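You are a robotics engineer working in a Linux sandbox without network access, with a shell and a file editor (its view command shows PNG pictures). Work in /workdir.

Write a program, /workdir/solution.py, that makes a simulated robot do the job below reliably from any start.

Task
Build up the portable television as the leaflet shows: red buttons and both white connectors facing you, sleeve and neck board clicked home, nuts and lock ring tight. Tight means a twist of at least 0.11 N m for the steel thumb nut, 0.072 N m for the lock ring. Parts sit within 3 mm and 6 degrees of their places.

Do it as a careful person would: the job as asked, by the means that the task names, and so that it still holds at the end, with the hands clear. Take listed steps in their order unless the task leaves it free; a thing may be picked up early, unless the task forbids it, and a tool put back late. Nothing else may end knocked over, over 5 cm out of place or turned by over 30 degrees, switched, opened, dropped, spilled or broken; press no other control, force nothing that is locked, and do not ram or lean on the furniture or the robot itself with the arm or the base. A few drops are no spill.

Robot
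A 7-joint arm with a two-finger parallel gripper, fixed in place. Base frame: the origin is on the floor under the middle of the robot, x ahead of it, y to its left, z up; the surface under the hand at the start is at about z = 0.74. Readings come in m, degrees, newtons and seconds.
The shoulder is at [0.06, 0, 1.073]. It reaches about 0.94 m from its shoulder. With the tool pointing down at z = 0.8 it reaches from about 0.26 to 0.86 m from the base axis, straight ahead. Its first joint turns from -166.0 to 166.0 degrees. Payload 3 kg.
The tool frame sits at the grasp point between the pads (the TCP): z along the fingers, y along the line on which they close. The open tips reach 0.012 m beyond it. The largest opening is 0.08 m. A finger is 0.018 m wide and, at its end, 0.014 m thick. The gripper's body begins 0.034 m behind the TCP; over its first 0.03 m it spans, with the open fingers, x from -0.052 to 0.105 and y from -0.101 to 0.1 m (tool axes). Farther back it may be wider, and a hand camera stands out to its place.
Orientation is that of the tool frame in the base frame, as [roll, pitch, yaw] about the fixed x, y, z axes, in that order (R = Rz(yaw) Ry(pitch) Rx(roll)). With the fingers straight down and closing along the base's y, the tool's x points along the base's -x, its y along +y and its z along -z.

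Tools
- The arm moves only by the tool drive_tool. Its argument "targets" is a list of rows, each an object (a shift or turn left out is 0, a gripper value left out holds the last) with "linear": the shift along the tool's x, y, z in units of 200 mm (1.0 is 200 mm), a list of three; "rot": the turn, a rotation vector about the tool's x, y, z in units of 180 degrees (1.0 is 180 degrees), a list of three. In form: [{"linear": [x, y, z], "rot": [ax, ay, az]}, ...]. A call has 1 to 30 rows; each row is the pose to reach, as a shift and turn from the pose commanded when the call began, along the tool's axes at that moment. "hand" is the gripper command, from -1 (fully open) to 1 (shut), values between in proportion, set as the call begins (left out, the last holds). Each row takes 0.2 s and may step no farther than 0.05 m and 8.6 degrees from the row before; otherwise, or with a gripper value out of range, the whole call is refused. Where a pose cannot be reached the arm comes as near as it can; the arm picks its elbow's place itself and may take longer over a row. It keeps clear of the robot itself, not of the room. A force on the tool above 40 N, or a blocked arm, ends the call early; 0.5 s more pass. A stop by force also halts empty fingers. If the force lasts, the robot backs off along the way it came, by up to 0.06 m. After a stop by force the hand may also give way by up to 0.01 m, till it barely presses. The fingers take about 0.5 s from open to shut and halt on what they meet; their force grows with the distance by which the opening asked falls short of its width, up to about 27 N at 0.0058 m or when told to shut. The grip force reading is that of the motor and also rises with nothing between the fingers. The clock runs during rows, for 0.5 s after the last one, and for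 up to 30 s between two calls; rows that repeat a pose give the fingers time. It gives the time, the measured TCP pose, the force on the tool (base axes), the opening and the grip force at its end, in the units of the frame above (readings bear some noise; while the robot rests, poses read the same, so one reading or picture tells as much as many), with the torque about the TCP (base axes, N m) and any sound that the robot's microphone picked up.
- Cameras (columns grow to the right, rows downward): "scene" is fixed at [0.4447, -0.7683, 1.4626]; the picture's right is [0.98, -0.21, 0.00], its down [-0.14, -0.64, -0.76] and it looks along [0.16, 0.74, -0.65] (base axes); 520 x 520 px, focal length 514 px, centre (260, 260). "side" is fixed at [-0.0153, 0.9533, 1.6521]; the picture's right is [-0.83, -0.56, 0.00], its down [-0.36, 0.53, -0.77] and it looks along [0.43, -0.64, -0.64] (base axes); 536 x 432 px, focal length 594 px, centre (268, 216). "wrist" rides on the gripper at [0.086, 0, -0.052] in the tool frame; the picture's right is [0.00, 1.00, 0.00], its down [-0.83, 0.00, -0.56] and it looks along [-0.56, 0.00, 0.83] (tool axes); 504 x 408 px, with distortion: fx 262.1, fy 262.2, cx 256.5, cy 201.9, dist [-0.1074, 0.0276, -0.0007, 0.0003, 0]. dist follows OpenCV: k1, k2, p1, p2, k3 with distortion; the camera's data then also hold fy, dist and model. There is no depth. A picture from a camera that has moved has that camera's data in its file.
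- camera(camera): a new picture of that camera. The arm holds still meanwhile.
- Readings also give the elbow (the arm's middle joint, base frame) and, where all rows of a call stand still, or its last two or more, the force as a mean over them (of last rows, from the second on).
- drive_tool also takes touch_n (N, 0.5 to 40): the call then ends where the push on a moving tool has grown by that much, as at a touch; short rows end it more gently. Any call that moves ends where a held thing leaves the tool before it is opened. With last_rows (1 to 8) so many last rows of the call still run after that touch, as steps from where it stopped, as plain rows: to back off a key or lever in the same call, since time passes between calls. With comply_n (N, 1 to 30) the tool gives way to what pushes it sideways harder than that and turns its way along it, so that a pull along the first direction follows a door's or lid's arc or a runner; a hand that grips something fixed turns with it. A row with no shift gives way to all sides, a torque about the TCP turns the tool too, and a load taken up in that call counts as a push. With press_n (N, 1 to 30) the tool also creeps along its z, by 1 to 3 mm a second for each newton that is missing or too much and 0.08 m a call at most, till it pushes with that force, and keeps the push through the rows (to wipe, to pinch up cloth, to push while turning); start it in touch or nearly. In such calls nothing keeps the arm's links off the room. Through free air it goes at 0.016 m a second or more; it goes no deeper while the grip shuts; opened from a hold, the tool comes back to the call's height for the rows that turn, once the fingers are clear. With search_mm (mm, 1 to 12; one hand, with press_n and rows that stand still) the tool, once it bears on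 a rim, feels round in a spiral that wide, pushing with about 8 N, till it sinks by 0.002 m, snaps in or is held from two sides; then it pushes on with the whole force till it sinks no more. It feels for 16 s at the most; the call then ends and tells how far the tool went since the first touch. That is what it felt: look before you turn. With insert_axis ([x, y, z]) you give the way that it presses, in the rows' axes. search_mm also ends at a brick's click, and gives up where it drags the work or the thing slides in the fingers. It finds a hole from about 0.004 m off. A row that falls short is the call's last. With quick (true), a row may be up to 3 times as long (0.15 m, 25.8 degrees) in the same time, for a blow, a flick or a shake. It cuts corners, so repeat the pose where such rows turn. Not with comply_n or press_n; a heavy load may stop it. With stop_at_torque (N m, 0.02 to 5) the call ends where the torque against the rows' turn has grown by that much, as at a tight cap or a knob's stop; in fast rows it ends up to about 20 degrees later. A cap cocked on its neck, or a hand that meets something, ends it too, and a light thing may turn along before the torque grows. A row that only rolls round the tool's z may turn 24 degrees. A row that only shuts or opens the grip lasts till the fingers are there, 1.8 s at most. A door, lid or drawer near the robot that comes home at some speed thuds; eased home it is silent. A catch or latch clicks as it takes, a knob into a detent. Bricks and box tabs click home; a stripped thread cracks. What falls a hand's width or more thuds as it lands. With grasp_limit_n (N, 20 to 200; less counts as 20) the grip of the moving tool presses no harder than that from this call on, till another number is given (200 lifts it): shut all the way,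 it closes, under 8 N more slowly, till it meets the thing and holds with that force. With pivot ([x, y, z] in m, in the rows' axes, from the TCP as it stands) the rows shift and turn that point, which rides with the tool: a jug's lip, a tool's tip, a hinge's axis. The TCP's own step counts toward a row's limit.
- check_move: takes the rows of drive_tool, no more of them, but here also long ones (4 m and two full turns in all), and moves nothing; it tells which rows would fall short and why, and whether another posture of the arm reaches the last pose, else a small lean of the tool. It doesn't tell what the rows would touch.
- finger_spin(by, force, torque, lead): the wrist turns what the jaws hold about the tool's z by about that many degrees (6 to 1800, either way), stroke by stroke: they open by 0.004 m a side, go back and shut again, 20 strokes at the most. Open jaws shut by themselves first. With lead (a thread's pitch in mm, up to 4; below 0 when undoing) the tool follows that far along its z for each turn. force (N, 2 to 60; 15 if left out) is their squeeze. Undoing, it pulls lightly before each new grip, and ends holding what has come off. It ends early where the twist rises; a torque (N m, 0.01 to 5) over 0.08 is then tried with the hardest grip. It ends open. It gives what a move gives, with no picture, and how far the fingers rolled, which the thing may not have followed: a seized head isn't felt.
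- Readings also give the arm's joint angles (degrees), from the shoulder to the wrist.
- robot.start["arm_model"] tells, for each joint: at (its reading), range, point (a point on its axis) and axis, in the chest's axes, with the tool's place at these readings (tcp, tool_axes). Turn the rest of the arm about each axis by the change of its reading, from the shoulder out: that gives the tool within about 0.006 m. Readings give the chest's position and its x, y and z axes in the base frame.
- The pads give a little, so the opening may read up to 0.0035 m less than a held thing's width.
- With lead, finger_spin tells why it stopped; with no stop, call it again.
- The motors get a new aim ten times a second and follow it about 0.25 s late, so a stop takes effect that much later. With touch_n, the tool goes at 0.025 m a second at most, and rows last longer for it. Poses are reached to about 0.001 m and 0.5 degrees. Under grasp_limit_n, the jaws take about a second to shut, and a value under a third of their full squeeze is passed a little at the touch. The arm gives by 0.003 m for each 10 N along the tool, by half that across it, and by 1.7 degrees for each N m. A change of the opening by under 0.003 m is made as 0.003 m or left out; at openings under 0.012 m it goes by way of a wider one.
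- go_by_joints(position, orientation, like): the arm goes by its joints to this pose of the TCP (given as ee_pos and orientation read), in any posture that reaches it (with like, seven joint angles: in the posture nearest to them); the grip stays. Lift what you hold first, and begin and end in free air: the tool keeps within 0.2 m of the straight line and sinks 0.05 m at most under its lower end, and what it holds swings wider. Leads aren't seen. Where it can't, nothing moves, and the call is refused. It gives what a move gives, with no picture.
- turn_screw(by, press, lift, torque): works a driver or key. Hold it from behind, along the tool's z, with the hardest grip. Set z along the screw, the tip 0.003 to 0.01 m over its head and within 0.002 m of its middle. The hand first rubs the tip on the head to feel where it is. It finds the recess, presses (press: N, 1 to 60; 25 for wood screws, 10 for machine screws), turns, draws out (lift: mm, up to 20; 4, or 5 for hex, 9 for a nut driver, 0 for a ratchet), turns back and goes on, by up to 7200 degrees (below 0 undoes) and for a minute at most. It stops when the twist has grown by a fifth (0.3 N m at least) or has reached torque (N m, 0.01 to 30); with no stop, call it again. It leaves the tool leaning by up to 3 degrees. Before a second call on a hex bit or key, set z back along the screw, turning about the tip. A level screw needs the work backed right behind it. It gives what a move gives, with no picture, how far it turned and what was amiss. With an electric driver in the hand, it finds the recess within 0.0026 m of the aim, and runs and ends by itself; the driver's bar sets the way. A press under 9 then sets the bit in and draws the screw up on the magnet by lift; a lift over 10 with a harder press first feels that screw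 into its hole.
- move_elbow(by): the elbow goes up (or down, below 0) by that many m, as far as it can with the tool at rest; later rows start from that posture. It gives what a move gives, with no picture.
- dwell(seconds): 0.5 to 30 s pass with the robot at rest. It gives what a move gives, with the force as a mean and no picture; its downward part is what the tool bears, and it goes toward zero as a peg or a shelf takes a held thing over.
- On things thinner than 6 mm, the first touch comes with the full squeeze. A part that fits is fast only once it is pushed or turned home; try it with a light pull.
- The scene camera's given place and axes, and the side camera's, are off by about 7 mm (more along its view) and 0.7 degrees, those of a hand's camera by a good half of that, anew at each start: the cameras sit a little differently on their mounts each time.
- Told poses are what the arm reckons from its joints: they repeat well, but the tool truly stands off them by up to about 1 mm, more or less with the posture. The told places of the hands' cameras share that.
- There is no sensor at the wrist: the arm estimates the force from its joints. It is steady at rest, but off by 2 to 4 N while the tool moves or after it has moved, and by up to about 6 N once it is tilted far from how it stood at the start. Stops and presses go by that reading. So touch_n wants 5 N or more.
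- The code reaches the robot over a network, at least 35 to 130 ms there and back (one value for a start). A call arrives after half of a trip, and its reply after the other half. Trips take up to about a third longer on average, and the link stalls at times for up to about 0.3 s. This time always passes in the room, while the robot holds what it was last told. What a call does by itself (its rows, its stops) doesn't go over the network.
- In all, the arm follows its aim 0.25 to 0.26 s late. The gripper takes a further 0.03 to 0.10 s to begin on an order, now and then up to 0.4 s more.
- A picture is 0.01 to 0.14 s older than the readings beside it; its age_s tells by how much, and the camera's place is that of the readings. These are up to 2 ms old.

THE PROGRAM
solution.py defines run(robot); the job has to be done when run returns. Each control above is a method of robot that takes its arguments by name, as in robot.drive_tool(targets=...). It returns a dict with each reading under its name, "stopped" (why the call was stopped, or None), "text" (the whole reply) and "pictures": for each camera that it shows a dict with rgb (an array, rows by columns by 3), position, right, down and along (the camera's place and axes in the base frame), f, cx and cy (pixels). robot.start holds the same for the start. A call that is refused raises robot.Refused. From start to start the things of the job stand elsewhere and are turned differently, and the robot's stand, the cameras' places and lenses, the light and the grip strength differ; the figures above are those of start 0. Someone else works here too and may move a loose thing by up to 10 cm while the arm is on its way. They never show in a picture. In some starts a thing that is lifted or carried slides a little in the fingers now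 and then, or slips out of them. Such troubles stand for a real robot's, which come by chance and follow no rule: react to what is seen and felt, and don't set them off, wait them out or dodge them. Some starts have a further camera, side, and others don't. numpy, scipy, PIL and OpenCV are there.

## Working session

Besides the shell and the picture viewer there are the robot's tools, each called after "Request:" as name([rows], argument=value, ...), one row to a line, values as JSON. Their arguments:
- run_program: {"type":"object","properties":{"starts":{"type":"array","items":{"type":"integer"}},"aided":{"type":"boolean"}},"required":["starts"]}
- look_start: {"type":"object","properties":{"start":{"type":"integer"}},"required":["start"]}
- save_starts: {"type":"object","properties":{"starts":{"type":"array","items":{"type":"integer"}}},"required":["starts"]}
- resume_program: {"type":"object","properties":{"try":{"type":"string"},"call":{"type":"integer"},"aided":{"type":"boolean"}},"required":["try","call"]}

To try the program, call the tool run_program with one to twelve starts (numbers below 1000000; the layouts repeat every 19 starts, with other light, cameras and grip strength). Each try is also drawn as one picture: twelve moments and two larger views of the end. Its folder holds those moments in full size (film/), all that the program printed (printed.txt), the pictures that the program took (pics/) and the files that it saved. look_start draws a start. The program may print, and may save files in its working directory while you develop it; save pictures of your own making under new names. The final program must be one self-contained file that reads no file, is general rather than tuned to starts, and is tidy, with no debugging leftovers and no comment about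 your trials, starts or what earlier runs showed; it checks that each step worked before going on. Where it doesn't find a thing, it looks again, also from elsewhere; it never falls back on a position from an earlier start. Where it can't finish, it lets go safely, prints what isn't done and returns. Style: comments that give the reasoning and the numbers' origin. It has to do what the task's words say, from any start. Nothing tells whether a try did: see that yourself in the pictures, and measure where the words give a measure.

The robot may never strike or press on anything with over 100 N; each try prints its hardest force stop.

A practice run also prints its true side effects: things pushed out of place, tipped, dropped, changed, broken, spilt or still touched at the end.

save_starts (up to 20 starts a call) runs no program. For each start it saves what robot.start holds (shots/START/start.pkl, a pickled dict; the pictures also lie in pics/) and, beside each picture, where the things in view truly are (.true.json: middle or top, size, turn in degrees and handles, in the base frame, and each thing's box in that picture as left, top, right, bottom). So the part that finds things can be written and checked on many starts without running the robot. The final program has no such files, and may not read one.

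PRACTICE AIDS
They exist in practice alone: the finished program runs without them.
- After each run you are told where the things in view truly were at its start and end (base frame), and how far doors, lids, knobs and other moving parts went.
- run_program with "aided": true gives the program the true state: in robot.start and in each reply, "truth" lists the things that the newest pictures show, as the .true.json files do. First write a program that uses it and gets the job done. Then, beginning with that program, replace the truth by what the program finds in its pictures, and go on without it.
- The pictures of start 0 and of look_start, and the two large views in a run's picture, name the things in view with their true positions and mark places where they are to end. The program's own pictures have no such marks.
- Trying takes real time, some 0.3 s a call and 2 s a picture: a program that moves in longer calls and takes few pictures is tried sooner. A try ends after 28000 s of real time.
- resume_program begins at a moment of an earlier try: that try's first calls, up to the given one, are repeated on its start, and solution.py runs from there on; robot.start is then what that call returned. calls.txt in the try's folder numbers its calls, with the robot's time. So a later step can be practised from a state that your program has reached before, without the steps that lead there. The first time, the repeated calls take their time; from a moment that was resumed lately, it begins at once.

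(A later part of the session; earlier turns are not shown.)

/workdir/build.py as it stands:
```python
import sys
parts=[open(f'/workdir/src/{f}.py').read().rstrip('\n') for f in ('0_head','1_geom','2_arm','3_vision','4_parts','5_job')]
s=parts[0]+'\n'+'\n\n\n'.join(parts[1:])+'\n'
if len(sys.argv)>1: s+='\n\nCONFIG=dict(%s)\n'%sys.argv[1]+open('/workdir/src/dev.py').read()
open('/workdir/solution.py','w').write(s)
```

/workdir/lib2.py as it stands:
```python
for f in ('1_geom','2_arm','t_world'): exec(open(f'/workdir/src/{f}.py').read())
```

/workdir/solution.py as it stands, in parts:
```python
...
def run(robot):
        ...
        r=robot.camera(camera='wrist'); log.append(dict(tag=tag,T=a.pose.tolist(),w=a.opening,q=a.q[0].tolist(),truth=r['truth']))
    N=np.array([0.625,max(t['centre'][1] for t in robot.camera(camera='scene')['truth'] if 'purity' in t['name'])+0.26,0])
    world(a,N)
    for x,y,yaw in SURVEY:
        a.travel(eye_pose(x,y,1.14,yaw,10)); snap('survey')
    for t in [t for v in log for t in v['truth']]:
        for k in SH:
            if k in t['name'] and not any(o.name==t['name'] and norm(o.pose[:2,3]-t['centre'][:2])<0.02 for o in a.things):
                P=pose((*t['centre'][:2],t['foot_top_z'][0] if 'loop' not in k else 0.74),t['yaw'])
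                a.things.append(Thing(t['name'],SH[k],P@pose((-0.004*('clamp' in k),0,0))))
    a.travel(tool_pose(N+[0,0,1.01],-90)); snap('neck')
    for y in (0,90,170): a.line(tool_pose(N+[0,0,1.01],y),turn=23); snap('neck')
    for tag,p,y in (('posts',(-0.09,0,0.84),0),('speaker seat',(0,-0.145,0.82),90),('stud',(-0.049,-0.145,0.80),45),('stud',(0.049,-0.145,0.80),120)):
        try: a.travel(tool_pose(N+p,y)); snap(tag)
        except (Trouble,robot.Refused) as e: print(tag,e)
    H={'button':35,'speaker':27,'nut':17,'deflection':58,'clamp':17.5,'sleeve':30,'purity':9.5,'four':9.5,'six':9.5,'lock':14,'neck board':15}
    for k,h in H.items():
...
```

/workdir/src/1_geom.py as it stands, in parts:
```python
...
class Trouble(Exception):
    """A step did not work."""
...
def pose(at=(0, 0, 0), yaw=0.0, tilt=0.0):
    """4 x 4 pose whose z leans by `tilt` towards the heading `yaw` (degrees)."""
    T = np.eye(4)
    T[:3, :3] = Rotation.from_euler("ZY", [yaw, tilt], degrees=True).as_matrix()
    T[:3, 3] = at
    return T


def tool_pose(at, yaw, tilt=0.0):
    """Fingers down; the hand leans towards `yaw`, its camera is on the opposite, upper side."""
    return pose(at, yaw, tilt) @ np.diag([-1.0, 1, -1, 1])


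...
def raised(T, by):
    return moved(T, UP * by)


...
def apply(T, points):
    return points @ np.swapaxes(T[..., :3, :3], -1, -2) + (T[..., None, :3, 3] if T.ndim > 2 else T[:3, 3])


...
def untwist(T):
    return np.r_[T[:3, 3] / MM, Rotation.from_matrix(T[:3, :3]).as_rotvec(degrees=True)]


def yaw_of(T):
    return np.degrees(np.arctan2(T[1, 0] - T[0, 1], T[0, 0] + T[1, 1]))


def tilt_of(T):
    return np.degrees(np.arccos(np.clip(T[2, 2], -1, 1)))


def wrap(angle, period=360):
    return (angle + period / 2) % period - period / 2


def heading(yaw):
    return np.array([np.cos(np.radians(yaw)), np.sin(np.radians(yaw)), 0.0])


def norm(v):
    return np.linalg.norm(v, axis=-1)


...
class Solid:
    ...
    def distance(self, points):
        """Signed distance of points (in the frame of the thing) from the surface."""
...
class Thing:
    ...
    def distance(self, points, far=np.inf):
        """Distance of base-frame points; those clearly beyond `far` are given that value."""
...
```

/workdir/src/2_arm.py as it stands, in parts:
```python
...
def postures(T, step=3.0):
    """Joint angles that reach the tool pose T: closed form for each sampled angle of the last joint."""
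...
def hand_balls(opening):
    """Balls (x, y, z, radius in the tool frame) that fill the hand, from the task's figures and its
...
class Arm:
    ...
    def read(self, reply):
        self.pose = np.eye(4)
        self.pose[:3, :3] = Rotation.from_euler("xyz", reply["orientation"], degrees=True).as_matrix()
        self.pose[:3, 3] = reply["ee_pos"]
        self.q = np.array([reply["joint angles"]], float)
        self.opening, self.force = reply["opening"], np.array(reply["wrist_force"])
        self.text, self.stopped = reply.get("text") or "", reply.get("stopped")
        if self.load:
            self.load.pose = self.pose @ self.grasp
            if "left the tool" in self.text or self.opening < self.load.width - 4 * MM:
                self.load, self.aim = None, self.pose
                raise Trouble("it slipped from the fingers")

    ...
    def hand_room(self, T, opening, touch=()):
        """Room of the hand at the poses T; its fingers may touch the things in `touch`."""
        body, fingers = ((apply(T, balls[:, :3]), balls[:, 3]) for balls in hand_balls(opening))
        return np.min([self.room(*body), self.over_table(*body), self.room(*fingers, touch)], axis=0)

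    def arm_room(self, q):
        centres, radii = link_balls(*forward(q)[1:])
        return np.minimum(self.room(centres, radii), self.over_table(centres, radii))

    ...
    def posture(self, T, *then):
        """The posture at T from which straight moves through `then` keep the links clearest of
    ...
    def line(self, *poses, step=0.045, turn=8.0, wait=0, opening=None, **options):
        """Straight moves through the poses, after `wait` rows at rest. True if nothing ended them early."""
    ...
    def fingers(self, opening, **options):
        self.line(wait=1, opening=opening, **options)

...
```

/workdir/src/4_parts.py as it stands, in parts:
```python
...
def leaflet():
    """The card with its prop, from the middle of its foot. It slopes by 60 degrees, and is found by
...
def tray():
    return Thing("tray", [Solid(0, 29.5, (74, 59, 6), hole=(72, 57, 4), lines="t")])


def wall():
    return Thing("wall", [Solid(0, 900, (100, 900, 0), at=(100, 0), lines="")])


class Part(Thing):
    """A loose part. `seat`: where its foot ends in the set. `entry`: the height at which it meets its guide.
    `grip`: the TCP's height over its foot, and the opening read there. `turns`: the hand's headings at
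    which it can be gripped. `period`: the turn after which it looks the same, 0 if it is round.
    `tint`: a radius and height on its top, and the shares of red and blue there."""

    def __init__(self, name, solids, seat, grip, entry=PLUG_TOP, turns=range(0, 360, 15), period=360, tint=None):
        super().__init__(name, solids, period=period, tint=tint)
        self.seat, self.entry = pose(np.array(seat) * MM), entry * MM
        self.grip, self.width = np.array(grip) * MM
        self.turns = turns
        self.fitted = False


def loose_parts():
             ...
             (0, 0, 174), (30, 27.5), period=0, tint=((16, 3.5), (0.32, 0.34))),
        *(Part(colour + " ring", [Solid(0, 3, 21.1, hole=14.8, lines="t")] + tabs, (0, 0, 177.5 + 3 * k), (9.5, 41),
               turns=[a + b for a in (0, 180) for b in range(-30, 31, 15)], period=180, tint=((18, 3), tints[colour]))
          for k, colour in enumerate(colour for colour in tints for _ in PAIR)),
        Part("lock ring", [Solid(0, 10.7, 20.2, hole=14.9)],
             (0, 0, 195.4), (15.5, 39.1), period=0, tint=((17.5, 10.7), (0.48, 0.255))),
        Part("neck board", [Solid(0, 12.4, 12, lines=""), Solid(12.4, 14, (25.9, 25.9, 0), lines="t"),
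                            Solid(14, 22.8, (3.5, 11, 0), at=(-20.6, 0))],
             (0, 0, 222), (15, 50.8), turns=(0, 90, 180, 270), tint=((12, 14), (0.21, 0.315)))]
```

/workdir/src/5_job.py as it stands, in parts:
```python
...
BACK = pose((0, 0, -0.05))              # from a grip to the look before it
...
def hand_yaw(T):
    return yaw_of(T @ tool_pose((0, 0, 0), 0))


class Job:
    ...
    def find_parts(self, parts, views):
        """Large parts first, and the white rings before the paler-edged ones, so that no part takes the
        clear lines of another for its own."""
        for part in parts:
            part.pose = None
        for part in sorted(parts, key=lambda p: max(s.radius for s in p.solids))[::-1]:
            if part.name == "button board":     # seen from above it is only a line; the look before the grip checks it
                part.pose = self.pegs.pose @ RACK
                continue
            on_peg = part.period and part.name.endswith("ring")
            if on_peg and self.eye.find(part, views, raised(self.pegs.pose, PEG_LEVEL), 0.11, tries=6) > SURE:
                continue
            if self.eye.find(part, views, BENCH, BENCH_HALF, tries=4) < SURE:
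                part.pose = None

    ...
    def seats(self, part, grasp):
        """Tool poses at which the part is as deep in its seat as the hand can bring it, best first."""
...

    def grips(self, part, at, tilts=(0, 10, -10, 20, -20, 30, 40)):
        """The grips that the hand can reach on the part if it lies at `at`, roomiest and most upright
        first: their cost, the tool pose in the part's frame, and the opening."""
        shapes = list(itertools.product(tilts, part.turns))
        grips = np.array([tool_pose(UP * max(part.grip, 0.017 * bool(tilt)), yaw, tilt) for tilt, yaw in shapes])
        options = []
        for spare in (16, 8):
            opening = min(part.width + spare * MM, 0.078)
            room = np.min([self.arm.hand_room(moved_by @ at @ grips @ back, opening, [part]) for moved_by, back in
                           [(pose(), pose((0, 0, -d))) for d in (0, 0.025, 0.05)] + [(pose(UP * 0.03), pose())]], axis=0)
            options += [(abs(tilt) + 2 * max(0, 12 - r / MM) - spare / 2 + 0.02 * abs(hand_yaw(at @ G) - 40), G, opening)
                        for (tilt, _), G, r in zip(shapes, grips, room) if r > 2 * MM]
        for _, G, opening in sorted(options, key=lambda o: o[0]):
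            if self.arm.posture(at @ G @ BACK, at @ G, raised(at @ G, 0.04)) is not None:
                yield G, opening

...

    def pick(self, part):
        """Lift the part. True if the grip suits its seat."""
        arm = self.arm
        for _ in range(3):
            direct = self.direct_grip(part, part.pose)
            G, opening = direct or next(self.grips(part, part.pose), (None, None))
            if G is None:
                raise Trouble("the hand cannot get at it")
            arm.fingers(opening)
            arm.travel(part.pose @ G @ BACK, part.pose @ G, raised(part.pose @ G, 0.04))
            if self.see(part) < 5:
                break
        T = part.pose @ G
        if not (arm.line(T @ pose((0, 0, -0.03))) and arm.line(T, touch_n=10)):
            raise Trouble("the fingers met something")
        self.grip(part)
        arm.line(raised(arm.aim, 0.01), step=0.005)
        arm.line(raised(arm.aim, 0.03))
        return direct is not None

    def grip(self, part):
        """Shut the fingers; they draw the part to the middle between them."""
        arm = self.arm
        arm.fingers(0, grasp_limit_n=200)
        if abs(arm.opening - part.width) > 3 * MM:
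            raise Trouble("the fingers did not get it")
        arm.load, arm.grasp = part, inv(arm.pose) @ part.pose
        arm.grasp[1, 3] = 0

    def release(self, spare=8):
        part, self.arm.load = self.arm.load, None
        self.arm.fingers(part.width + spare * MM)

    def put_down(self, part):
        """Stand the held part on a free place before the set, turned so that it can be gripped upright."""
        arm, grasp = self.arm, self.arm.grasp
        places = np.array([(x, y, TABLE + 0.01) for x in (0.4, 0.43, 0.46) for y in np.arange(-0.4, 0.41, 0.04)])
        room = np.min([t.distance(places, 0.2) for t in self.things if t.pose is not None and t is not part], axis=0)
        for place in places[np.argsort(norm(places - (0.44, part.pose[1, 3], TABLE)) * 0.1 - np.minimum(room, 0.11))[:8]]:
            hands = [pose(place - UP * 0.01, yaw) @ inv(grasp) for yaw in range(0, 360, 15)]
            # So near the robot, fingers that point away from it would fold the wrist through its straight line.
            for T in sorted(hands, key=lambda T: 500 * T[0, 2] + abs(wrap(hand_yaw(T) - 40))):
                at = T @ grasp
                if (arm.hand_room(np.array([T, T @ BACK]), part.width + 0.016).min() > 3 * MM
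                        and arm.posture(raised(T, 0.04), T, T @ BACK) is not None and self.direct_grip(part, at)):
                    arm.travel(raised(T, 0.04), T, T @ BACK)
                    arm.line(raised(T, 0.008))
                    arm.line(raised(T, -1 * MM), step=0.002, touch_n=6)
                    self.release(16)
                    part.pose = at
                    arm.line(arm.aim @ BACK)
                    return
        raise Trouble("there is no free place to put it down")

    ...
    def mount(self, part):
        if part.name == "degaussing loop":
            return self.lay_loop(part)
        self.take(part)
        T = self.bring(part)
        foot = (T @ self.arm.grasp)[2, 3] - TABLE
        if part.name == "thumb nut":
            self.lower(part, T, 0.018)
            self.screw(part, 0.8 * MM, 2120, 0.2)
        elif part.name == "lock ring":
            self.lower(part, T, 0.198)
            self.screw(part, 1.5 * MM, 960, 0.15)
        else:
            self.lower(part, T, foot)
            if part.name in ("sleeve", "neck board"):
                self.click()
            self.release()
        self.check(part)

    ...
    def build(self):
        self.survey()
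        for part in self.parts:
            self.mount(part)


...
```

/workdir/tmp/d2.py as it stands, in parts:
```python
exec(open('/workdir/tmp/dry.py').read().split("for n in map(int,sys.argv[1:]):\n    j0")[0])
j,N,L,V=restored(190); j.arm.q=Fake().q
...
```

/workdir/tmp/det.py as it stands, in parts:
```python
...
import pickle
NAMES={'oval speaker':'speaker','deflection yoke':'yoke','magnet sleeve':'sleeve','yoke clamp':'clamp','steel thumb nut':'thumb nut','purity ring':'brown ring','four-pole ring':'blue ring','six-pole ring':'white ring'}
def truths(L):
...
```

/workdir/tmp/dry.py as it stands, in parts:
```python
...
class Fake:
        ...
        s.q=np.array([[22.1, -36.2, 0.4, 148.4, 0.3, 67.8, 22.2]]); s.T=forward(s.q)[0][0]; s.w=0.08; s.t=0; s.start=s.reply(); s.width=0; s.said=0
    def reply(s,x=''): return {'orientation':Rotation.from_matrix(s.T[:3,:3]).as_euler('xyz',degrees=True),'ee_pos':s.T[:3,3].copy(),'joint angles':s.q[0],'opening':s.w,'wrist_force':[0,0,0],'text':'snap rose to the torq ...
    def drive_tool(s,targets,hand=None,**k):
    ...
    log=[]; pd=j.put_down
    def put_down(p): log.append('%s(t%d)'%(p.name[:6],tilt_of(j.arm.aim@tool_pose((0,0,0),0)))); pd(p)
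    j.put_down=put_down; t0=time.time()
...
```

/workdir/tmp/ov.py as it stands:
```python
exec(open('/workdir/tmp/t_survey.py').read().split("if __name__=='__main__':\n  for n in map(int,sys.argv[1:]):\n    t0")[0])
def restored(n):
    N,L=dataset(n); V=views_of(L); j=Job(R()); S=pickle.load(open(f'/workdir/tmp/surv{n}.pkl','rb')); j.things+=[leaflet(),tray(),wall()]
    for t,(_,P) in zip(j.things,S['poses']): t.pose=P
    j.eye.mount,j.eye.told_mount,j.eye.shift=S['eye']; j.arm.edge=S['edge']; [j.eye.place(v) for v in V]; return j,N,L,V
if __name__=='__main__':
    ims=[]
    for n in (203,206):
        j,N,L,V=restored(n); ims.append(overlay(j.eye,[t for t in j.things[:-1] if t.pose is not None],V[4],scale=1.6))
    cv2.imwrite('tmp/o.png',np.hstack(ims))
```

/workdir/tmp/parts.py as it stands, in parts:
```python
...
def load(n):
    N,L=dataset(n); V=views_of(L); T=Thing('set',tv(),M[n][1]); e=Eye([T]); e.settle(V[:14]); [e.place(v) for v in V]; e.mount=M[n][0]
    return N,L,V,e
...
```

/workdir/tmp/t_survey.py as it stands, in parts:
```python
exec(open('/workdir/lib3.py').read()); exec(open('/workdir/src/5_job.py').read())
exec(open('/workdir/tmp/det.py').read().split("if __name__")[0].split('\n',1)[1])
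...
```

```bash
cd /workdir; export OMP_NUM_THREADS=1 OPENBLAS_NUM_THREADS=1; python3 - <<'E'
p='src/5_job.py'; s=open(p).read()
old=s[s.index("    def grips(self"):s.index("    def pick(self")]
new='''    def grips(self, part, at, tilts=(0, 10, -10, 20, -20, 25, 30, 35, 40), skews=(0, 15, -15)):
        """The grips that the hand can reach on the part if it lies at `at`, roomiest and squarest first:
        the tool pose in the part's frame, and the opening. Leaning fingers reach lower with their corners."""
        turns = {(turn + skew) % 360: abs(skew) for skew in skews[::-1] for turn in part.turns}
        shapes = list(itertools.product(tilts, turns))
        grips = np.array([tool_pose(UP * max(part.grip, 0.017 * bool(tilt)), yaw, tilt) for tilt, yaw in shapes])
        way = [at @ grips @ pose((0, 0, -back)) for back in (0, 0.025, 0.05)] + [pose(UP * 0.03) @ at @ grips]
        options = []
        for spare in (16, 8):
            opening = min(part.width + spare * MM, 0.078)
            room = np.min([self.arm.hand_room(T, opening, [part]) for T in way], axis=0) / MM
            options += [(abs(tilt) + turns[yaw] + 2 * max(0, 12 - r) - spare / 2 + 0.02 * abs(hand_yaw(at @ G) - 40), G, opening)
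                        for (tilt, yaw), G, r in zip(shapes, grips, room) if r > 2 and spare >= turns[yaw]]
        for _, G, opening in sorted(options, key=lambda o: o[0]):
            if self.arm.posture(at @ G @ BACK, at @ G, raised(at @ G, 0.04)) is not None:
                yield G, opening

    def direct_grip(self, part, at):
        """An upright, square grip with which the part can go straight to its seat, or None."""
        return next((g for g in self.grips(part, at, (0,), (0,)) if next(self.seats(part, inv(g[0])), None) is not None), None)

'''
s=s.replace(old,new)
s=s.replace("        if abs(arm.opening - part.width) > 3 * MM:","        if not -3 * MM < arm.opening - part.width < 10 * MM:")
s=s.replace('''        part, self.arm.load = self.arm.load, None
        self.arm.fingers(part.width + spare * MM)''','''        self.arm.load = None
        self.arm.fingers(self.arm.opening + spare * MM)''')
s=s.replace("self.release(16)","self.release(12)")
open(p,'w').write(s)
p='tmp/dry.py'; s=open(p).read()
s=s.replace("log.append('%s(t%d)'%(p.name[:6],tilt_of(j.arm.aim@tool_pose((0,0,0),0))))","log.append('%s(t%d y%d r%.0f)'%(p.name[:6],tilt_of(j.arm.aim@tool_pose((0,0,0),0)),hand_yaw(inv(j.arm.grasp))%90,j.arm.hand_room(raised(j.arm.aim,-0.04)[None],p.width+0.008,[p])[0]/MM))")
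open(p,'w').write(s)
E
(timeout 400 python3 -u tmp/dry.py 190 202 208 > tmp/a.txt 2>&1 & timeout 400 python3 -u tmp/dry.py 201 203 205 > tmp/b.txt 2>&1; wait); cat tmp/a.txt tmp/b.txt | cut -c1-220 | head -50
cat > src/dev.py <<'E'
# ---------------------------------------------------------------- development only
import pickle, time, traceback, os
np.set_printoptions(precision=1, suppress=True, linewidth=200)
NAMES={'oval speaker':'speaker','deflection yoke':'yoke','magnet sleeve':'sleeve','yoke clamp':'clamp','steel thumb nut':'thumb nut','purity ring':'brown ring','four-pole ring':'blue ring','six-pole ring':'white ring'}
LOG=open('log.txt','w')
class Spy:
    def __init__(s,robot): s.r=robot; s.start=robot.start; s.Refused=robot.Refused; s.n=0; s.t=0; s.pics=0; s.truth=[]
    def __getattr__(s,name):
        def call(**k):
            r=getattr(s.r,name)(**k); s.n+=1; s.t=r.get('time',s.t)
            if name=='camera': s.pics+=1; s.truth=r.get('truth') or []
            odd=[l[:150] for l in r['text'].split('\n') if l.startswith(('heard','stopped')) or 'left the tool' in l or 'short' in l]
            if odd and name!='camera': say('     *',name,odd,np.array(r['ee_pos'])*1000,np.array(r['wrist_force']))
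            return r
        return call
SPY=None
def say(*a): print('[%d p%d %.0fs]'%(SPY.n,SPY.pics,SPY.t),*a,file=LOG,flush=True)
def true_of(job,part,frame=None):
    L=[t for t in SPY.truth if NAMES.get(t['name'],t['name'])==part.name]
    if not L or part.pose is None: return ''
    t=min(L,key=lambda t:norm(np.array(t['centre'])-part.pose[:3,3]))
    P=pose((*t['centre'][:2],t['foot_top_z'][0]),t['yaw'])@pose((-0.004*('clamp' in t['name']),0.0037*('button' in t['name']),0),90)
    d=untwist(inv(frame if frame is not None else part.pose)@P)
    return 'true %s yaw %.0f tilt %s'%(d[:3],wrap(d[5],part.period) if part.period else 0,[v for k,v in t.items() if 'tilt' in k or 'lean' in k])
def run(robot):
    global SPY
    SPY=Spy(robot); job=Job(SPY); views=[]
    look0=job.look
    def look():
        views[:]=[look0()]; return views[0]
    job.look=look
    fit0,find0=job.eye.fit,job.eye.find; deep=[0]
    def find(thing,V,*a,**k):
        deep[0]+=1; last=thing.pose
        try: s=find0(thing,V,*a,**k)
        finally: deep[0]-=1
        say('  find',thing.name,len(V),'%.2f'%s,None if thing.pose is None else untwist(thing.pose if last is None else inv(last)@thing.pose)[[0,1,2,5]],true_of(job,thing) if len(V)<3 else ''); return s
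    def fit(thing,V,*a,**k):
        last=thing.pose; s=fit0(thing,V,*a,**k)
        if not deep[0]:
            about=k.get('about'); about=last if about is None else about
            say('  fit',thing.name,len(V),'%.2f'%s,untwist(inv(about)@thing.pose@inv(last)@about),true_of(job,thing,last) if isinstance(thing,Part) else '')
        return s
    job.eye.find,job.eye.fit=find,fit
    def wrap_method(name):
        f=getattr(job,name)
        def g(*a,**k):
            say(' >',name,*[x.name for x in a if isinstance(x,Thing)])
            try: return f(*a,**k)
            except Trouble as e:
                say(' !!',name,e); raise
            finally:
                if name in('grip','lower','click'): say('  <',name,'w %.1f'%(job.arm.opening/MM),'F',job.arm.force,'yaw %.0f tilt %.0f'%(hand_yaw(job.arm.pose),tilt_of(job.arm.pose@tool_pose((0,0,0),0))),'' if not job.arm.load else 'foot %s'%untwist(inv(job.set.pose)@job.arm.load.pose)[:3])
                if name in('mount','survey'): save()
        setattr(job,name,g)
    def save():
        S=dict(things=[(t.pose,getattr(t,'fitted',0)) for t in job.things],eye=(job.eye.mount,job.eye.told_mount,job.eye.shift),edge=job.arm.edge,aim=job.arm.aim)
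        pickle.dump(S,open('state_%d.pkl'%SPY.n,'wb'))
    for name in 'survey mount pick grip put_down bring lower click screw check recover'.split():
        if hasattr(job,name): wrap_method(name)
    if CONFIG.get('state'):
        def restore():
            S=pickle.load(open(CONFIG['state'],'rb')); job.things+=[leaflet(),tray(),wall()]
            for t,(P,f) in zip(job.things,S['things']): t.pose,t.fitted=P,f
            job.eye.mount,job.eye.told_mount,job.eye.shift=S['eye']; job.arm.edge,job.arm.aim=S['edge'],S['aim']
        job.survey=restore
    mount0=job.mount
    def mount(part):
        k=job.parts.index(part)
        if part.fitted or k not in CONFIG.get('only',range(99)): return
        try: mount0(part)
        except Trouble as e:
            if not CONFIG.get('go_on'): raise
            print('FAILED',part.name,e); job.arm.load=None; job.arm.fingers(min(job.arm.opening+0.01,0.08)); job.arm.line(raised(job.arm.aim,0.06))
    job.mount=mount
    try: (CONFIG.get('main') or (lambda j: j.build()))(job)
    except Exception: traceback.print_exc(file=LOG); LOG.flush(); print(traceback.format_exc()[-300:])
    print('end %.0f s, %d pictures'%(SPY.t,SPY.pics))
E
python3 build.py "go_on=1"; python3 -c "import ast;ast.parse(open('/workdir/solution.py').read())"; head -c 600 shots/0/pics/000_scene.true.json
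```

```text
190 0 sim 674 cpu 16 thumb (t9 y30 r8) yoke(t10 y59 r50) neck b(t20 y89 r25)
202 12 sim 665 cpu 20 speake(t19 y14 r35) neck b(t10 y90 r13)
208 18 sim 694 cpu 21 yoke(t10 y44 r50) lock r(t10 y75 r25) neck b(t10 y0 r7)
201 11 sim 648 cpu 14 lock r(t9 y90 r21)
203 13 sim 615 cpu 13 sleeve(t29 y74 r21) 
   FAIL neck board Trouble('the hand cannot get at it') at [0.91 0.13]

205 15 sim 679 cpu 19 speake(t9 y30 r44) lock r(t19 y14 r22) neck b(t9 y75 r11)
{"time_s": 0.0, "things": [{"name": "oval speaker", "centre": [0.758, 0.3, 0.754], "size": [0.05, 0.118, 0.028], "yaw": -81.0, "tilt": 0, "foot_top_z": [0.74, 0.768], "box": [268, 177, 318, 200]}, {"name": "button board", "centre": [0.711, -0.22, 0.768], "size": [0.06, 0.009, 0.04], "yaw": -90.0, "tilt": 1, "foot_top_z": [0.748, 0.788], "box": [338, 317, 353, 352]}, {"name": "degaussing loop", "centre": [0.551, 0.368, 0.744], "size": [0.19, 0.156, 0.011], "yaw": 49.0, "tilt": 0, "foot_top_z": [0.738, 0.75], "box": [168, 163, 247, 209]}, {"name": "deflection yoke", "centre": [0.737, 0.441, 0.76
```

```bash
cd /workdir; export OMP_NUM_THREADS=1 OPENBLAS_NUM_THREADS=1; cat > tmp/d2.py <<'E'
exec(open('/workdir/tmp/dry.py').read().split("for n in map(int,sys.argv[1:]):\n    j0")[0])
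j,N,L,V=restored(203); j.arm.q=Fake().q
for p in j.parts[:-1]: p.pose=j.set.pose@p.seat
p=j.parts[-1]; print(p.pose[:3,3]*1000,yaw_of(p.pose))
for tilt in (-30,-25,-20,30,35,40,45):
  for y in ((-30,-15,0,15,30,60,75,90,105,120) if tilt<0 else (150,165,180,195,210,240,255,270,285,300,330,345,0,15)):
    T=p.pose@tool_pose(UP*0.017,y,tilt); Q=postures(T)
    if not len(Q): continue
    r={t.name[:5]:round(float(np.min([np.min(t.distance(apply(T,b[:,:3]))-b[:,3]) for b in hand_balls(0.067)[:1]]))/MM) for t in j.things}
    print(tilt,y,'world %.0f'%hand_yaw(T),len(Q),'hand %.0f'%(j.arm.hand_room(T[None],0.067,[p])[0]/MM),min(r,key=r.get),'arm %.0f'%(j.arm.arm_room(Q).max()/MM),j.arm.posture(T@BACK,T) is not None,j.arm.posture(T@BACK,T,raised(T,0.04)) is not None)
E
python3 tmp/d2.py
```

```text
[906.97 125.97 740.  ] -127.87635944962165
-30 105 world -23 20 hand -24 leafl arm 50 True True
-30 120 world -8 25 hand -34 leafl arm 38 True True
-25 105 world -23 10 hand -25 leafl arm 42 True True
-25 120 world -8 18 hand -35 leafl arm 31 True True
30 285 world 157 20 hand -24 leafl arm 50 True True
30 300 world 172 25 hand -34 leafl arm 38 True True
30 330 world -158 12 hand -51 leafl arm 10 True True
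30 345 world -143 2 hand -53 leafl arm -21 False False
35 270 world 142 13 hand -7 leafl arm 50 True True
35 285 world 157 24 hand -22 leafl arm 50 True True
35 300 world 172 27 hand -33 leafl arm 43 True True
35 330 world -158 13 hand -52 leafl arm 14 True True
35 345 world -143 8 hand -56 leafl arm -0 False False
35 0 world -128 5 hand -55 leafl arm -15 False False
40 270 world 142 17 hand -5 leafl arm 50 True True
40 285 world 157 32 hand -21 leafl arm 38 True True
40 300 world 172 37 hand -32 leafl arm 30 True True
40 330 world -158 13 hand -54 leafl arm 3 False False
40 345 world -143 10 hand -59 leafl arm -2 False False
40 0 world -128 9 hand -59 leafl arm -12 False False
45 270 world 142 21 hand -3 leafl arm 38 True True
45 285 world 157 38 hand -19 leafl arm 22 True True
45 300 world 172 51 hand -32 leafl arm 15 True True
45 330 world -158 26 hand -55 leafl arm 17 True True
45 345 world -143 13 hand -61 leafl arm -1 False False
45 0 world -128 14 hand -62 leafl arm -10 False False
```

```bash
cd /workdir; export OMP_NUM_THREADS=1 OPENBLAS_NUM_THREADS=1; python3 - <<'E'
p='src/5_job.py'; s=open(p).read()
old=s[s.index("    def grips(self"):s.index("    def pick(self")]
new='''    def grips(self, part, at, shapes):
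        """Of grips given as (heading, tilt, slide off the middle, cost), those that the hand can reach on
        the part if it lies at `at`, best first: the tool pose in the part's frame, and the opening.
        Leaning fingers reach lower with their corners, so their TCP keeps 17 mm over the table."""
        grips = np.array([tool_pose(UP * max(part.grip, 0.017 * bool(tilt)) + heading(yaw) * slide, yaw, tilt)
                          for yaw, tilt, slide, _ in shapes])
        way = [at @ grips @ pose((0, 0, -back)) for back in (0, 0.025, 0.05)] + [pose(UP * 0.03) @ at @ grips]
        options = []
        for spare in (16, 8):
            opening = min(part.width + spare * MM, 0.078)
            room = np.min([self.arm.hand_room(T, opening, [part]) for T in way], axis=0) / MM
            options += [(cost + 2 * max(0, 12 - r) - spare / 2 + 0.02 * abs(hand_yaw(at @ G) - 40), G, opening)
                        for (yaw, _, _, cost), G, r in zip(shapes, grips, room) if r > 2 and (spare == 16 or yaw in part.turns)]
        for _, G, opening in sorted(options, key=lambda o: o[0]):
            if self.arm.posture(at @ G @ BACK, at @ G, raised(at @ G, 0.04)) is not None:
                yield G, opening

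    def direct_grip(self, part, at):
        """An upright, square grip with which the part can go straight to its seat, or None."""
        grips = self.grips(part, at, [(yaw, 0, 0, 0) for yaw in part.turns])
        return next((g for g in grips if next(self.seats(part, inv(g[0])), None) is not None), None)

    def any_grip(self, part):
        """A grip that will do to fetch the part out of a far or tight place: leaning, askew or off its middle."""
        skews = {(yaw + skew) % 360: abs(skew) for skew in (15, -15, 0) for yaw in part.turns}
        shapes = [(yaw, tilt, slide, abs(tilt) + skew + 20 * bool(slide)) for yaw, skew in skews.items()
                  for tilt in (0, 10, -10, 20, -20, 25, 30, 35, 40, 45) for slide in (0, part.slack)]
        for grip in self.grips(part, part.pose, shapes):
            return grip
        raise Trouble("the hand cannot get at it")

'''
s=s.replace(old,new)
s=s.replace('''            G, opening = direct or next(self.grips(part, part.pose), (None, None))
            if G is None:
                raise Trouble("the hand cannot get at it")
''','''            G, opening = direct or self.any_grip(part)
''')
open(p,'w').write(s)
p='src/4_parts.py'; s=open(p).read()
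s=s.replace("turns=range(0, 360, 15), period=360, tint=None):","turns=range(0, 360, 15), slack=4, period=360, tint=None):")
s=s.replace("        self.turns = turns\n","        self.turns, self.slack = [turn % 360 for turn in turns], slack * MM\n")
s=s.replace("turns=(0, 90, 180, 270), tint","turns=(0, 90, 180, 270), slack=15, tint")
s=s.replace("which it can be gripped. `period`","which it can be gripped. `slack`: how far off its middle. `period`")
open(p,'w').write(s)
E
(timeout 400 python3 -u tmp/dry.py 190 202 > tmp/a.txt 2>&1 & timeout 400 python3 -u tmp/dry.py 203 205 > tmp/b.txt 2>&1; wait); cat tmp/a.txt tmp/b.txt | cut -c1-220 | head -50; python3 build.py "go_on=1"
```

```text
190 0 sim 674 cpu 18 thumb (t9 y30 r8) yoke(t10 y59 r50) neck b(t20 y89 r25)
202 12 sim 665 cpu 21 speake(t19 y14 r35) neck b(t10 y90 r13)
203 13 sim 654 cpu 15 sleeve(t29 y74 r21) neck b(t35 y0 r2)
205 15 sim 679 cpu 20 speake(t9 y30 r44) lock r(t19 y14 r22) neck b(t9 y75 r11)
```

Request:
run_program(starts=[952,954,956,959], aided=true)

```text
start 952: the program ran to its end; ended at 1018 s after 631 calls; force stops 1, the hardest at 40 N; side effects: none; picture: runs/036_start952/film.png
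truly, at the start (base frame, m): oval speaker middle [0.934, 0.037, 0.754], turned -17.0 degrees; button board middle [0.711, -0.37, 0.768], turned -90.0 degrees; degaussing loop middle [0.533, 0.208, 0.744], turned -56.0 degrees; deflection yoke middle [0.76, 0.195, 0.766], turned 46.0 degrees; yoke clamp middle [0.786, -0.418, 0.745], turned 41.0 degrees; purity ring middle [0.635, -0.41, 0.761], turned -90.0 degrees; purity ring middle [0.555, -0.34, 0.761], turned -90.0 degrees; four-pole ring middle [0.555, -0.48, 0.761], turned -90.0 degrees; four-pole ring middle [0.635, -0.34, 0.761], turned -90.0 degrees; six-pole ring middle [0.555, -0.41, 0.761], turned -90.0 degrees; six-pole ring middle [0.635, -0.48, 0.761], turned -90.0 degrees; steel thumb nut middle [0.745, 0.112, 0.748], turned -80.0 degrees; steel thumb nut middle [0.785, -0.218, 0.748], turned 165.0 degrees; magnet sleeve middle [0.465, -0.341, 0.755], turned -4.0 degrees; lock ring middle [0.675, -0.539, 0.745], turned 105.0 degrees; neck board middle [0.816, -0.023, 0.751], turned 44.0 degrees
truly, at the end (base frame, m): oval speaker middle [0.996, 0.097, 0.754], turned -19.0 degrees; button board middle [0.529, -0.08, 0.764], turned -90.0 degrees; degaussing loop middle [0.529, 0.219, 0.744], turned -56.0 degrees; deflection yoke middle [0.626, -0.08, 0.888], turned -64.0 degrees; yoke clamp middle [0.626, -0.083, 0.907], turned -91.0 degrees; purity ring middle [0.625, -0.08, 0.92], turned -90.0 degrees; purity ring middle [0.625, -0.08, 0.922], turned -90.0 degrees; four-pole ring middle [0.625, -0.08, 0.925], turned -83.0 degrees; four-pole ring middle [0.625, -0.079, 0.928], turned -90.0 degrees; six-pole ring middle [0.625, -0.08, 0.933], turned -81.0 degrees; six-pole ring middle [0.626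, -0.08, 0.931], turned -91.0 degrees; steel thumb nut middle [0.575, -0.225, 0.762], turned 13.0 degrees; steel thumb nut middle [0.675, -0.225, 0.762], turned -105.0 degrees; magnet sleeve middle [0.625, -0.08, 0.929], turned 72.0 degrees; lock ring middle [0.625, -0.08, 0.94], turned 110.0 degrees; neck board middle [0.625, -0.08, 0.973], turned -90.0 degrees
FAILED button board it does not go down to its seat
FAILED speaker it is not where it was
FAILED thumb nut it does not get tight
FAILED degaussing loop it is not where it was
end 1018 s, 60 pictures

start 954: the program ran to its end; ended at 346 s after 220 calls; force stops 1, the hardest at 40 N; side effects: pt nut0 is still touched; picture: runs/036_start954/film.png
truly, at the start (base frame, m): oval speaker middle [0.694, 0.32, 0.754], turned 165.0 degrees; button board middle [0.711, -0.27, 0.768], turned -90.0 degrees; degaussing loop middle [0.539, 0.321, 0.744], turned 82.0 degrees; deflection yoke middle [0.828, 0.239, 0.766], turned 165.0 degrees; yoke clamp middle [0.365, -0.234, 0.745], turned 118.0 degrees; purity ring middle [0.635, -0.31, 0.761], turned -90.0 degrees; purity ring middle [0.555, -0.24, 0.761], turned -90.0 degrees; four-pole ring middle [0.555, -0.38, 0.761], turned -90.0 degrees; four-pole ring middle [0.634, -0.24, 0.761], turned -93.0 degrees; six-pole ring middle [0.554, -0.31, 0.761], turned -92.0 degrees; six-pole ring middle [0.635, -0.38, 0.761], turned -90.0 degrees; steel thumb nut middle [0.773, 0.079, 0.748], turned -135.0 degrees; steel thumb nut middle [0.585, -0.44, 0.748], turned -151.0 degrees; magnet sleeve middle [0.764, -0.398, 0.755], turned -84.0 degrees; lock ring middle [0.487, -0.438, 0.745], turned -4.0 degrees; neck board middle [0.439, -0.052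, 0.751], turned 61.0 degrees
truly, at the end (base frame, m): oval speaker middle [0.629, -0.124, 0.766], turned 91.0 degrees; button board middle [0.531, 0.02, 0.764], turned -89.0 degrees; degaussing loop middle [0.539, 0.321, 0.744], turned 82.0 degrees; deflection yoke middle [0.828, 0.239, 0.766], turned 165.0 degrees; yoke clamp middle [0.365, -0.234, 0.745], turned 118.0 degrees; purity ring middle [0.635, -0.31, 0.761], turned -90.0 degrees; purity ring middle [0.555, -0.24, 0.761], turned -90.0 degrees; four-pole ring middle [0.555, -0.38, 0.761], turned -90.0 degrees; four-pole ring middle [0.634, -0.24, 0.761], turned -93.0 degrees; six-pole ring middle [0.554, -0.31, 0.761], turned -92.0 degrees; six-pole ring middle [0.635, -0.38, 0.761], turned -90.0 degrees; steel thumb nut middle [0.578, -0.125, 0.762], turned -12.0 degrees; magnet sleeve middle [0.764, -0.398, 0.755], turned -84.0 degrees; lock ring middle [0.487, -0.438, 0.745], turned -4.0 degrees; neck board middle [0.439, -0.052, 0.751], turned 61.0 degrees; portable television middle [0.619, -0.017, 0.856], turned -89.0 degrees
FAILED button board it does not go down to its seat
r(s.r,name)(**k); s.n+=1; s.t=r.get('time',s.t)
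           ~~~~~~~~~~~~^^
Refused: row 1 steps farther than a row can; nothing moved

end 346 s, 21 pictures

start 956: the program ran to its end; ended at 96 s after 52 calls; force stops 0; side effects: pt keys is still touched; picture: runs/036_start956/film.png
truly, at the start (base frame, m): oval speaker middle [0.919, 0.053, 0.754], turned -166.0 degrees; button board middle [0.711, -0.37, 0.768], turned -90.0 degrees; degaussing loop middle [0.531, 0.168, 0.744], turned -95.0 degrees; deflection yoke middle [0.747, 0.208, 0.766], turned -166.0 degrees; yoke clamp middle [0.778, -0.287, 0.745], turned -78.0 degrees; purity ring middle [0.635, -0.41, 0.761], turned -90.0 degrees; purity ring middle [0.555, -0.34, 0.761], turned -90.0 degrees; four-pole ring middle [0.555, -0.48, 0.761], turned -90.0 degrees; four-pole ring middle [0.635, -0.34, 0.761], turned -90.0 degrees; six-pole ring middle [0.555, -0.41, 0.761], turned -90.0 degrees; six-pole ring middle [0.635, -0.48, 0.761], turned -90.0 degrees; steel thumb nut middle [0.474, -0.24, 0.748], turned -157.0 degrees; steel thumb nut middle [0.776, -0.142, 0.748], turned -161.0 degrees; magnet sleeve middle [0.788, -0.45, 0.755], turned -110.0 degrees; lock ring middle [0.61, -0.564, 0.745], turned 23.0 degrees; neck board middle [0.824, 0.061, 0.751], turned 180.0 degrees
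truly, at the end (base frame, m): oval speaker middle [0.919, 0.053, 0.754], turned -166.0 degrees; button board middle [0.711, -0.37, 0.808], turned -90.0 degrees; degaussing loop middle [0.531, 0.168, 0.744], turned -95.0 degrees; deflection yoke middle [0.747, 0.208, 0.766], turned -166.0 degrees; yoke clamp middle [0.778, -0.287, 0.745], turned -78.0 degrees; purity ring middle [0.635, -0.41, 0.761], turned -90.0 degrees; purity ring middle [0.555, -0.34, 0.761], turned -90.0 degrees; four-pole ring middle [0.555, -0.48, 0.761], turned -90.0 degrees; four-pole ring middle [0.635, -0.34, 0.761], turned -90.0 degrees; six-pole ring middle [0.555, -0.41, 0.761], turned -90.0 degrees; six-pole ring middle [0.635, -0.48, 0.761], turned -90.0 degrees; steel thumb nut middle [0.474, -0.24, 0.748], turned -157.0 degrees; steel thumb nut middle [0.776, -0.142, 0.748], turned -161.0 degrees; magnet sleeve middle [0.788, -0.45, 0.755], turned -110.0 degrees; lock ring middle [0.61, -0.564, 0.745], turned 23.0 degrees; neck board middle [0.824, 0.061, 0.751], turned 180.0 degrees
: return f(*a,**k)
                ~^^^^^^^^
  File "solution.py", line 1088, in mount
    T = self.bring(part)
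  File "solution.py", line 1203, in g
    try: return f(*a,**k)
                ~^^^^^^^^
  File "solution.py", line 1006, in bring
    T = next(self.seats(part, arm.grasp))
StopIteration

end 96 s, 15 pictures

start 959: the program ran to its end; ended at 96 s after 52 calls; force stops 0; side effects: pt keys is still touched; picture: runs/036_start959/film.png
truly, at the start (base frame, m): oval speaker middle [0.939, 0.079, 0.754], turned 168.0 degrees; button board middle [0.711, -0.37, 0.768], turned -90.0 degrees; degaussing loop middle [0.577, 0.163, 0.744], turned 79.0 degrees; deflection yoke middle [0.748, 0.255, 0.766], turned -90.0 degrees; yoke clamp middle [0.616, -0.545, 0.745], turned 90.0 degrees; purity ring middle [0.635, -0.41, 0.761], turned -90.0 degrees; purity ring middle [0.555, -0.34, 0.761], turned -90.0 degrees; four-pole ring middle [0.555, -0.48, 0.761], turned -90.0 degrees; four-pole ring middle [0.635, -0.34, 0.761], turned -90.0 degrees; six-pole ring middle [0.555, -0.41, 0.761], turned -90.0 degrees; six-pole ring middle [0.635, -0.48, 0.761], turned -90.0 degrees; steel thumb nut middle [0.766, -0.29, 0.748], turned -111.0 degrees; steel thumb nut middle [0.769, -0.356, 0.748], turned -6.0 degrees; magnet sleeve middle [0.792, -0.429, 0.755], turned -93.0 degrees; lock ring middle [0.752, -0.543, 0.745], turned -83.0 degrees; neck board middle [0.834, 0.033, 0.751], turned 139.0 degrees
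truly, at the end (base frame, m): oval speaker middle [0.939, 0.079, 0.754], turned 168.0 degrees; button board middle [0.711, -0.369, 0.808], turned -90.0 degrees; degaussing loop middle [0.577, 0.163, 0.744], turned 79.0 degrees; deflection yoke middle [0.748, 0.255, 0.766], turned -90.0 degrees; yoke clamp middle [0.616, -0.545, 0.745], turned 90.0 degrees; purity ring middle [0.635, -0.41, 0.761], turned -90.0 degrees; purity ring middle [0.555, -0.34, 0.761], turned -90.0 degrees; four-pole ring middle [0.555, -0.48, 0.761], turned -90.0 degrees; four-pole ring middle [0.635, -0.34, 0.761], turned -90.0 degrees; six-pole ring middle [0.555, -0.41, 0.761], turned -90.0 degrees; six-pole ring middle [0.635, -0.48, 0.761], turned -90.0 degrees; steel thumb nut middle [0.766, -0.29, 0.748], turned -111.0 degrees; steel thumb nut middle [0.769, -0.356, 0.748], turned -6.0 degrees; magnet sleeve middle [0.792, -0.429, 0.755], turned -93.0 degrees; lock ring middle [0.752, -0.543, 0.745], turned -83.0 degrees; neck board middle [0.834, 0.033, 0.751], turned 139.0 degrees
: return f(*a,**k)
                ~^^^^^^^^
  File "solution.py", line 1088, in mount
    T = self.bring(part)
  File "solution.py", line 1203, in g
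    try: return f(*a,**k)
                ~^^^^^^^^
  File "solution.py", line 1006, in bring
    T = next(self.seats(part, arm.grasp))
StopIteration

end 96 s, 15 pictures
```

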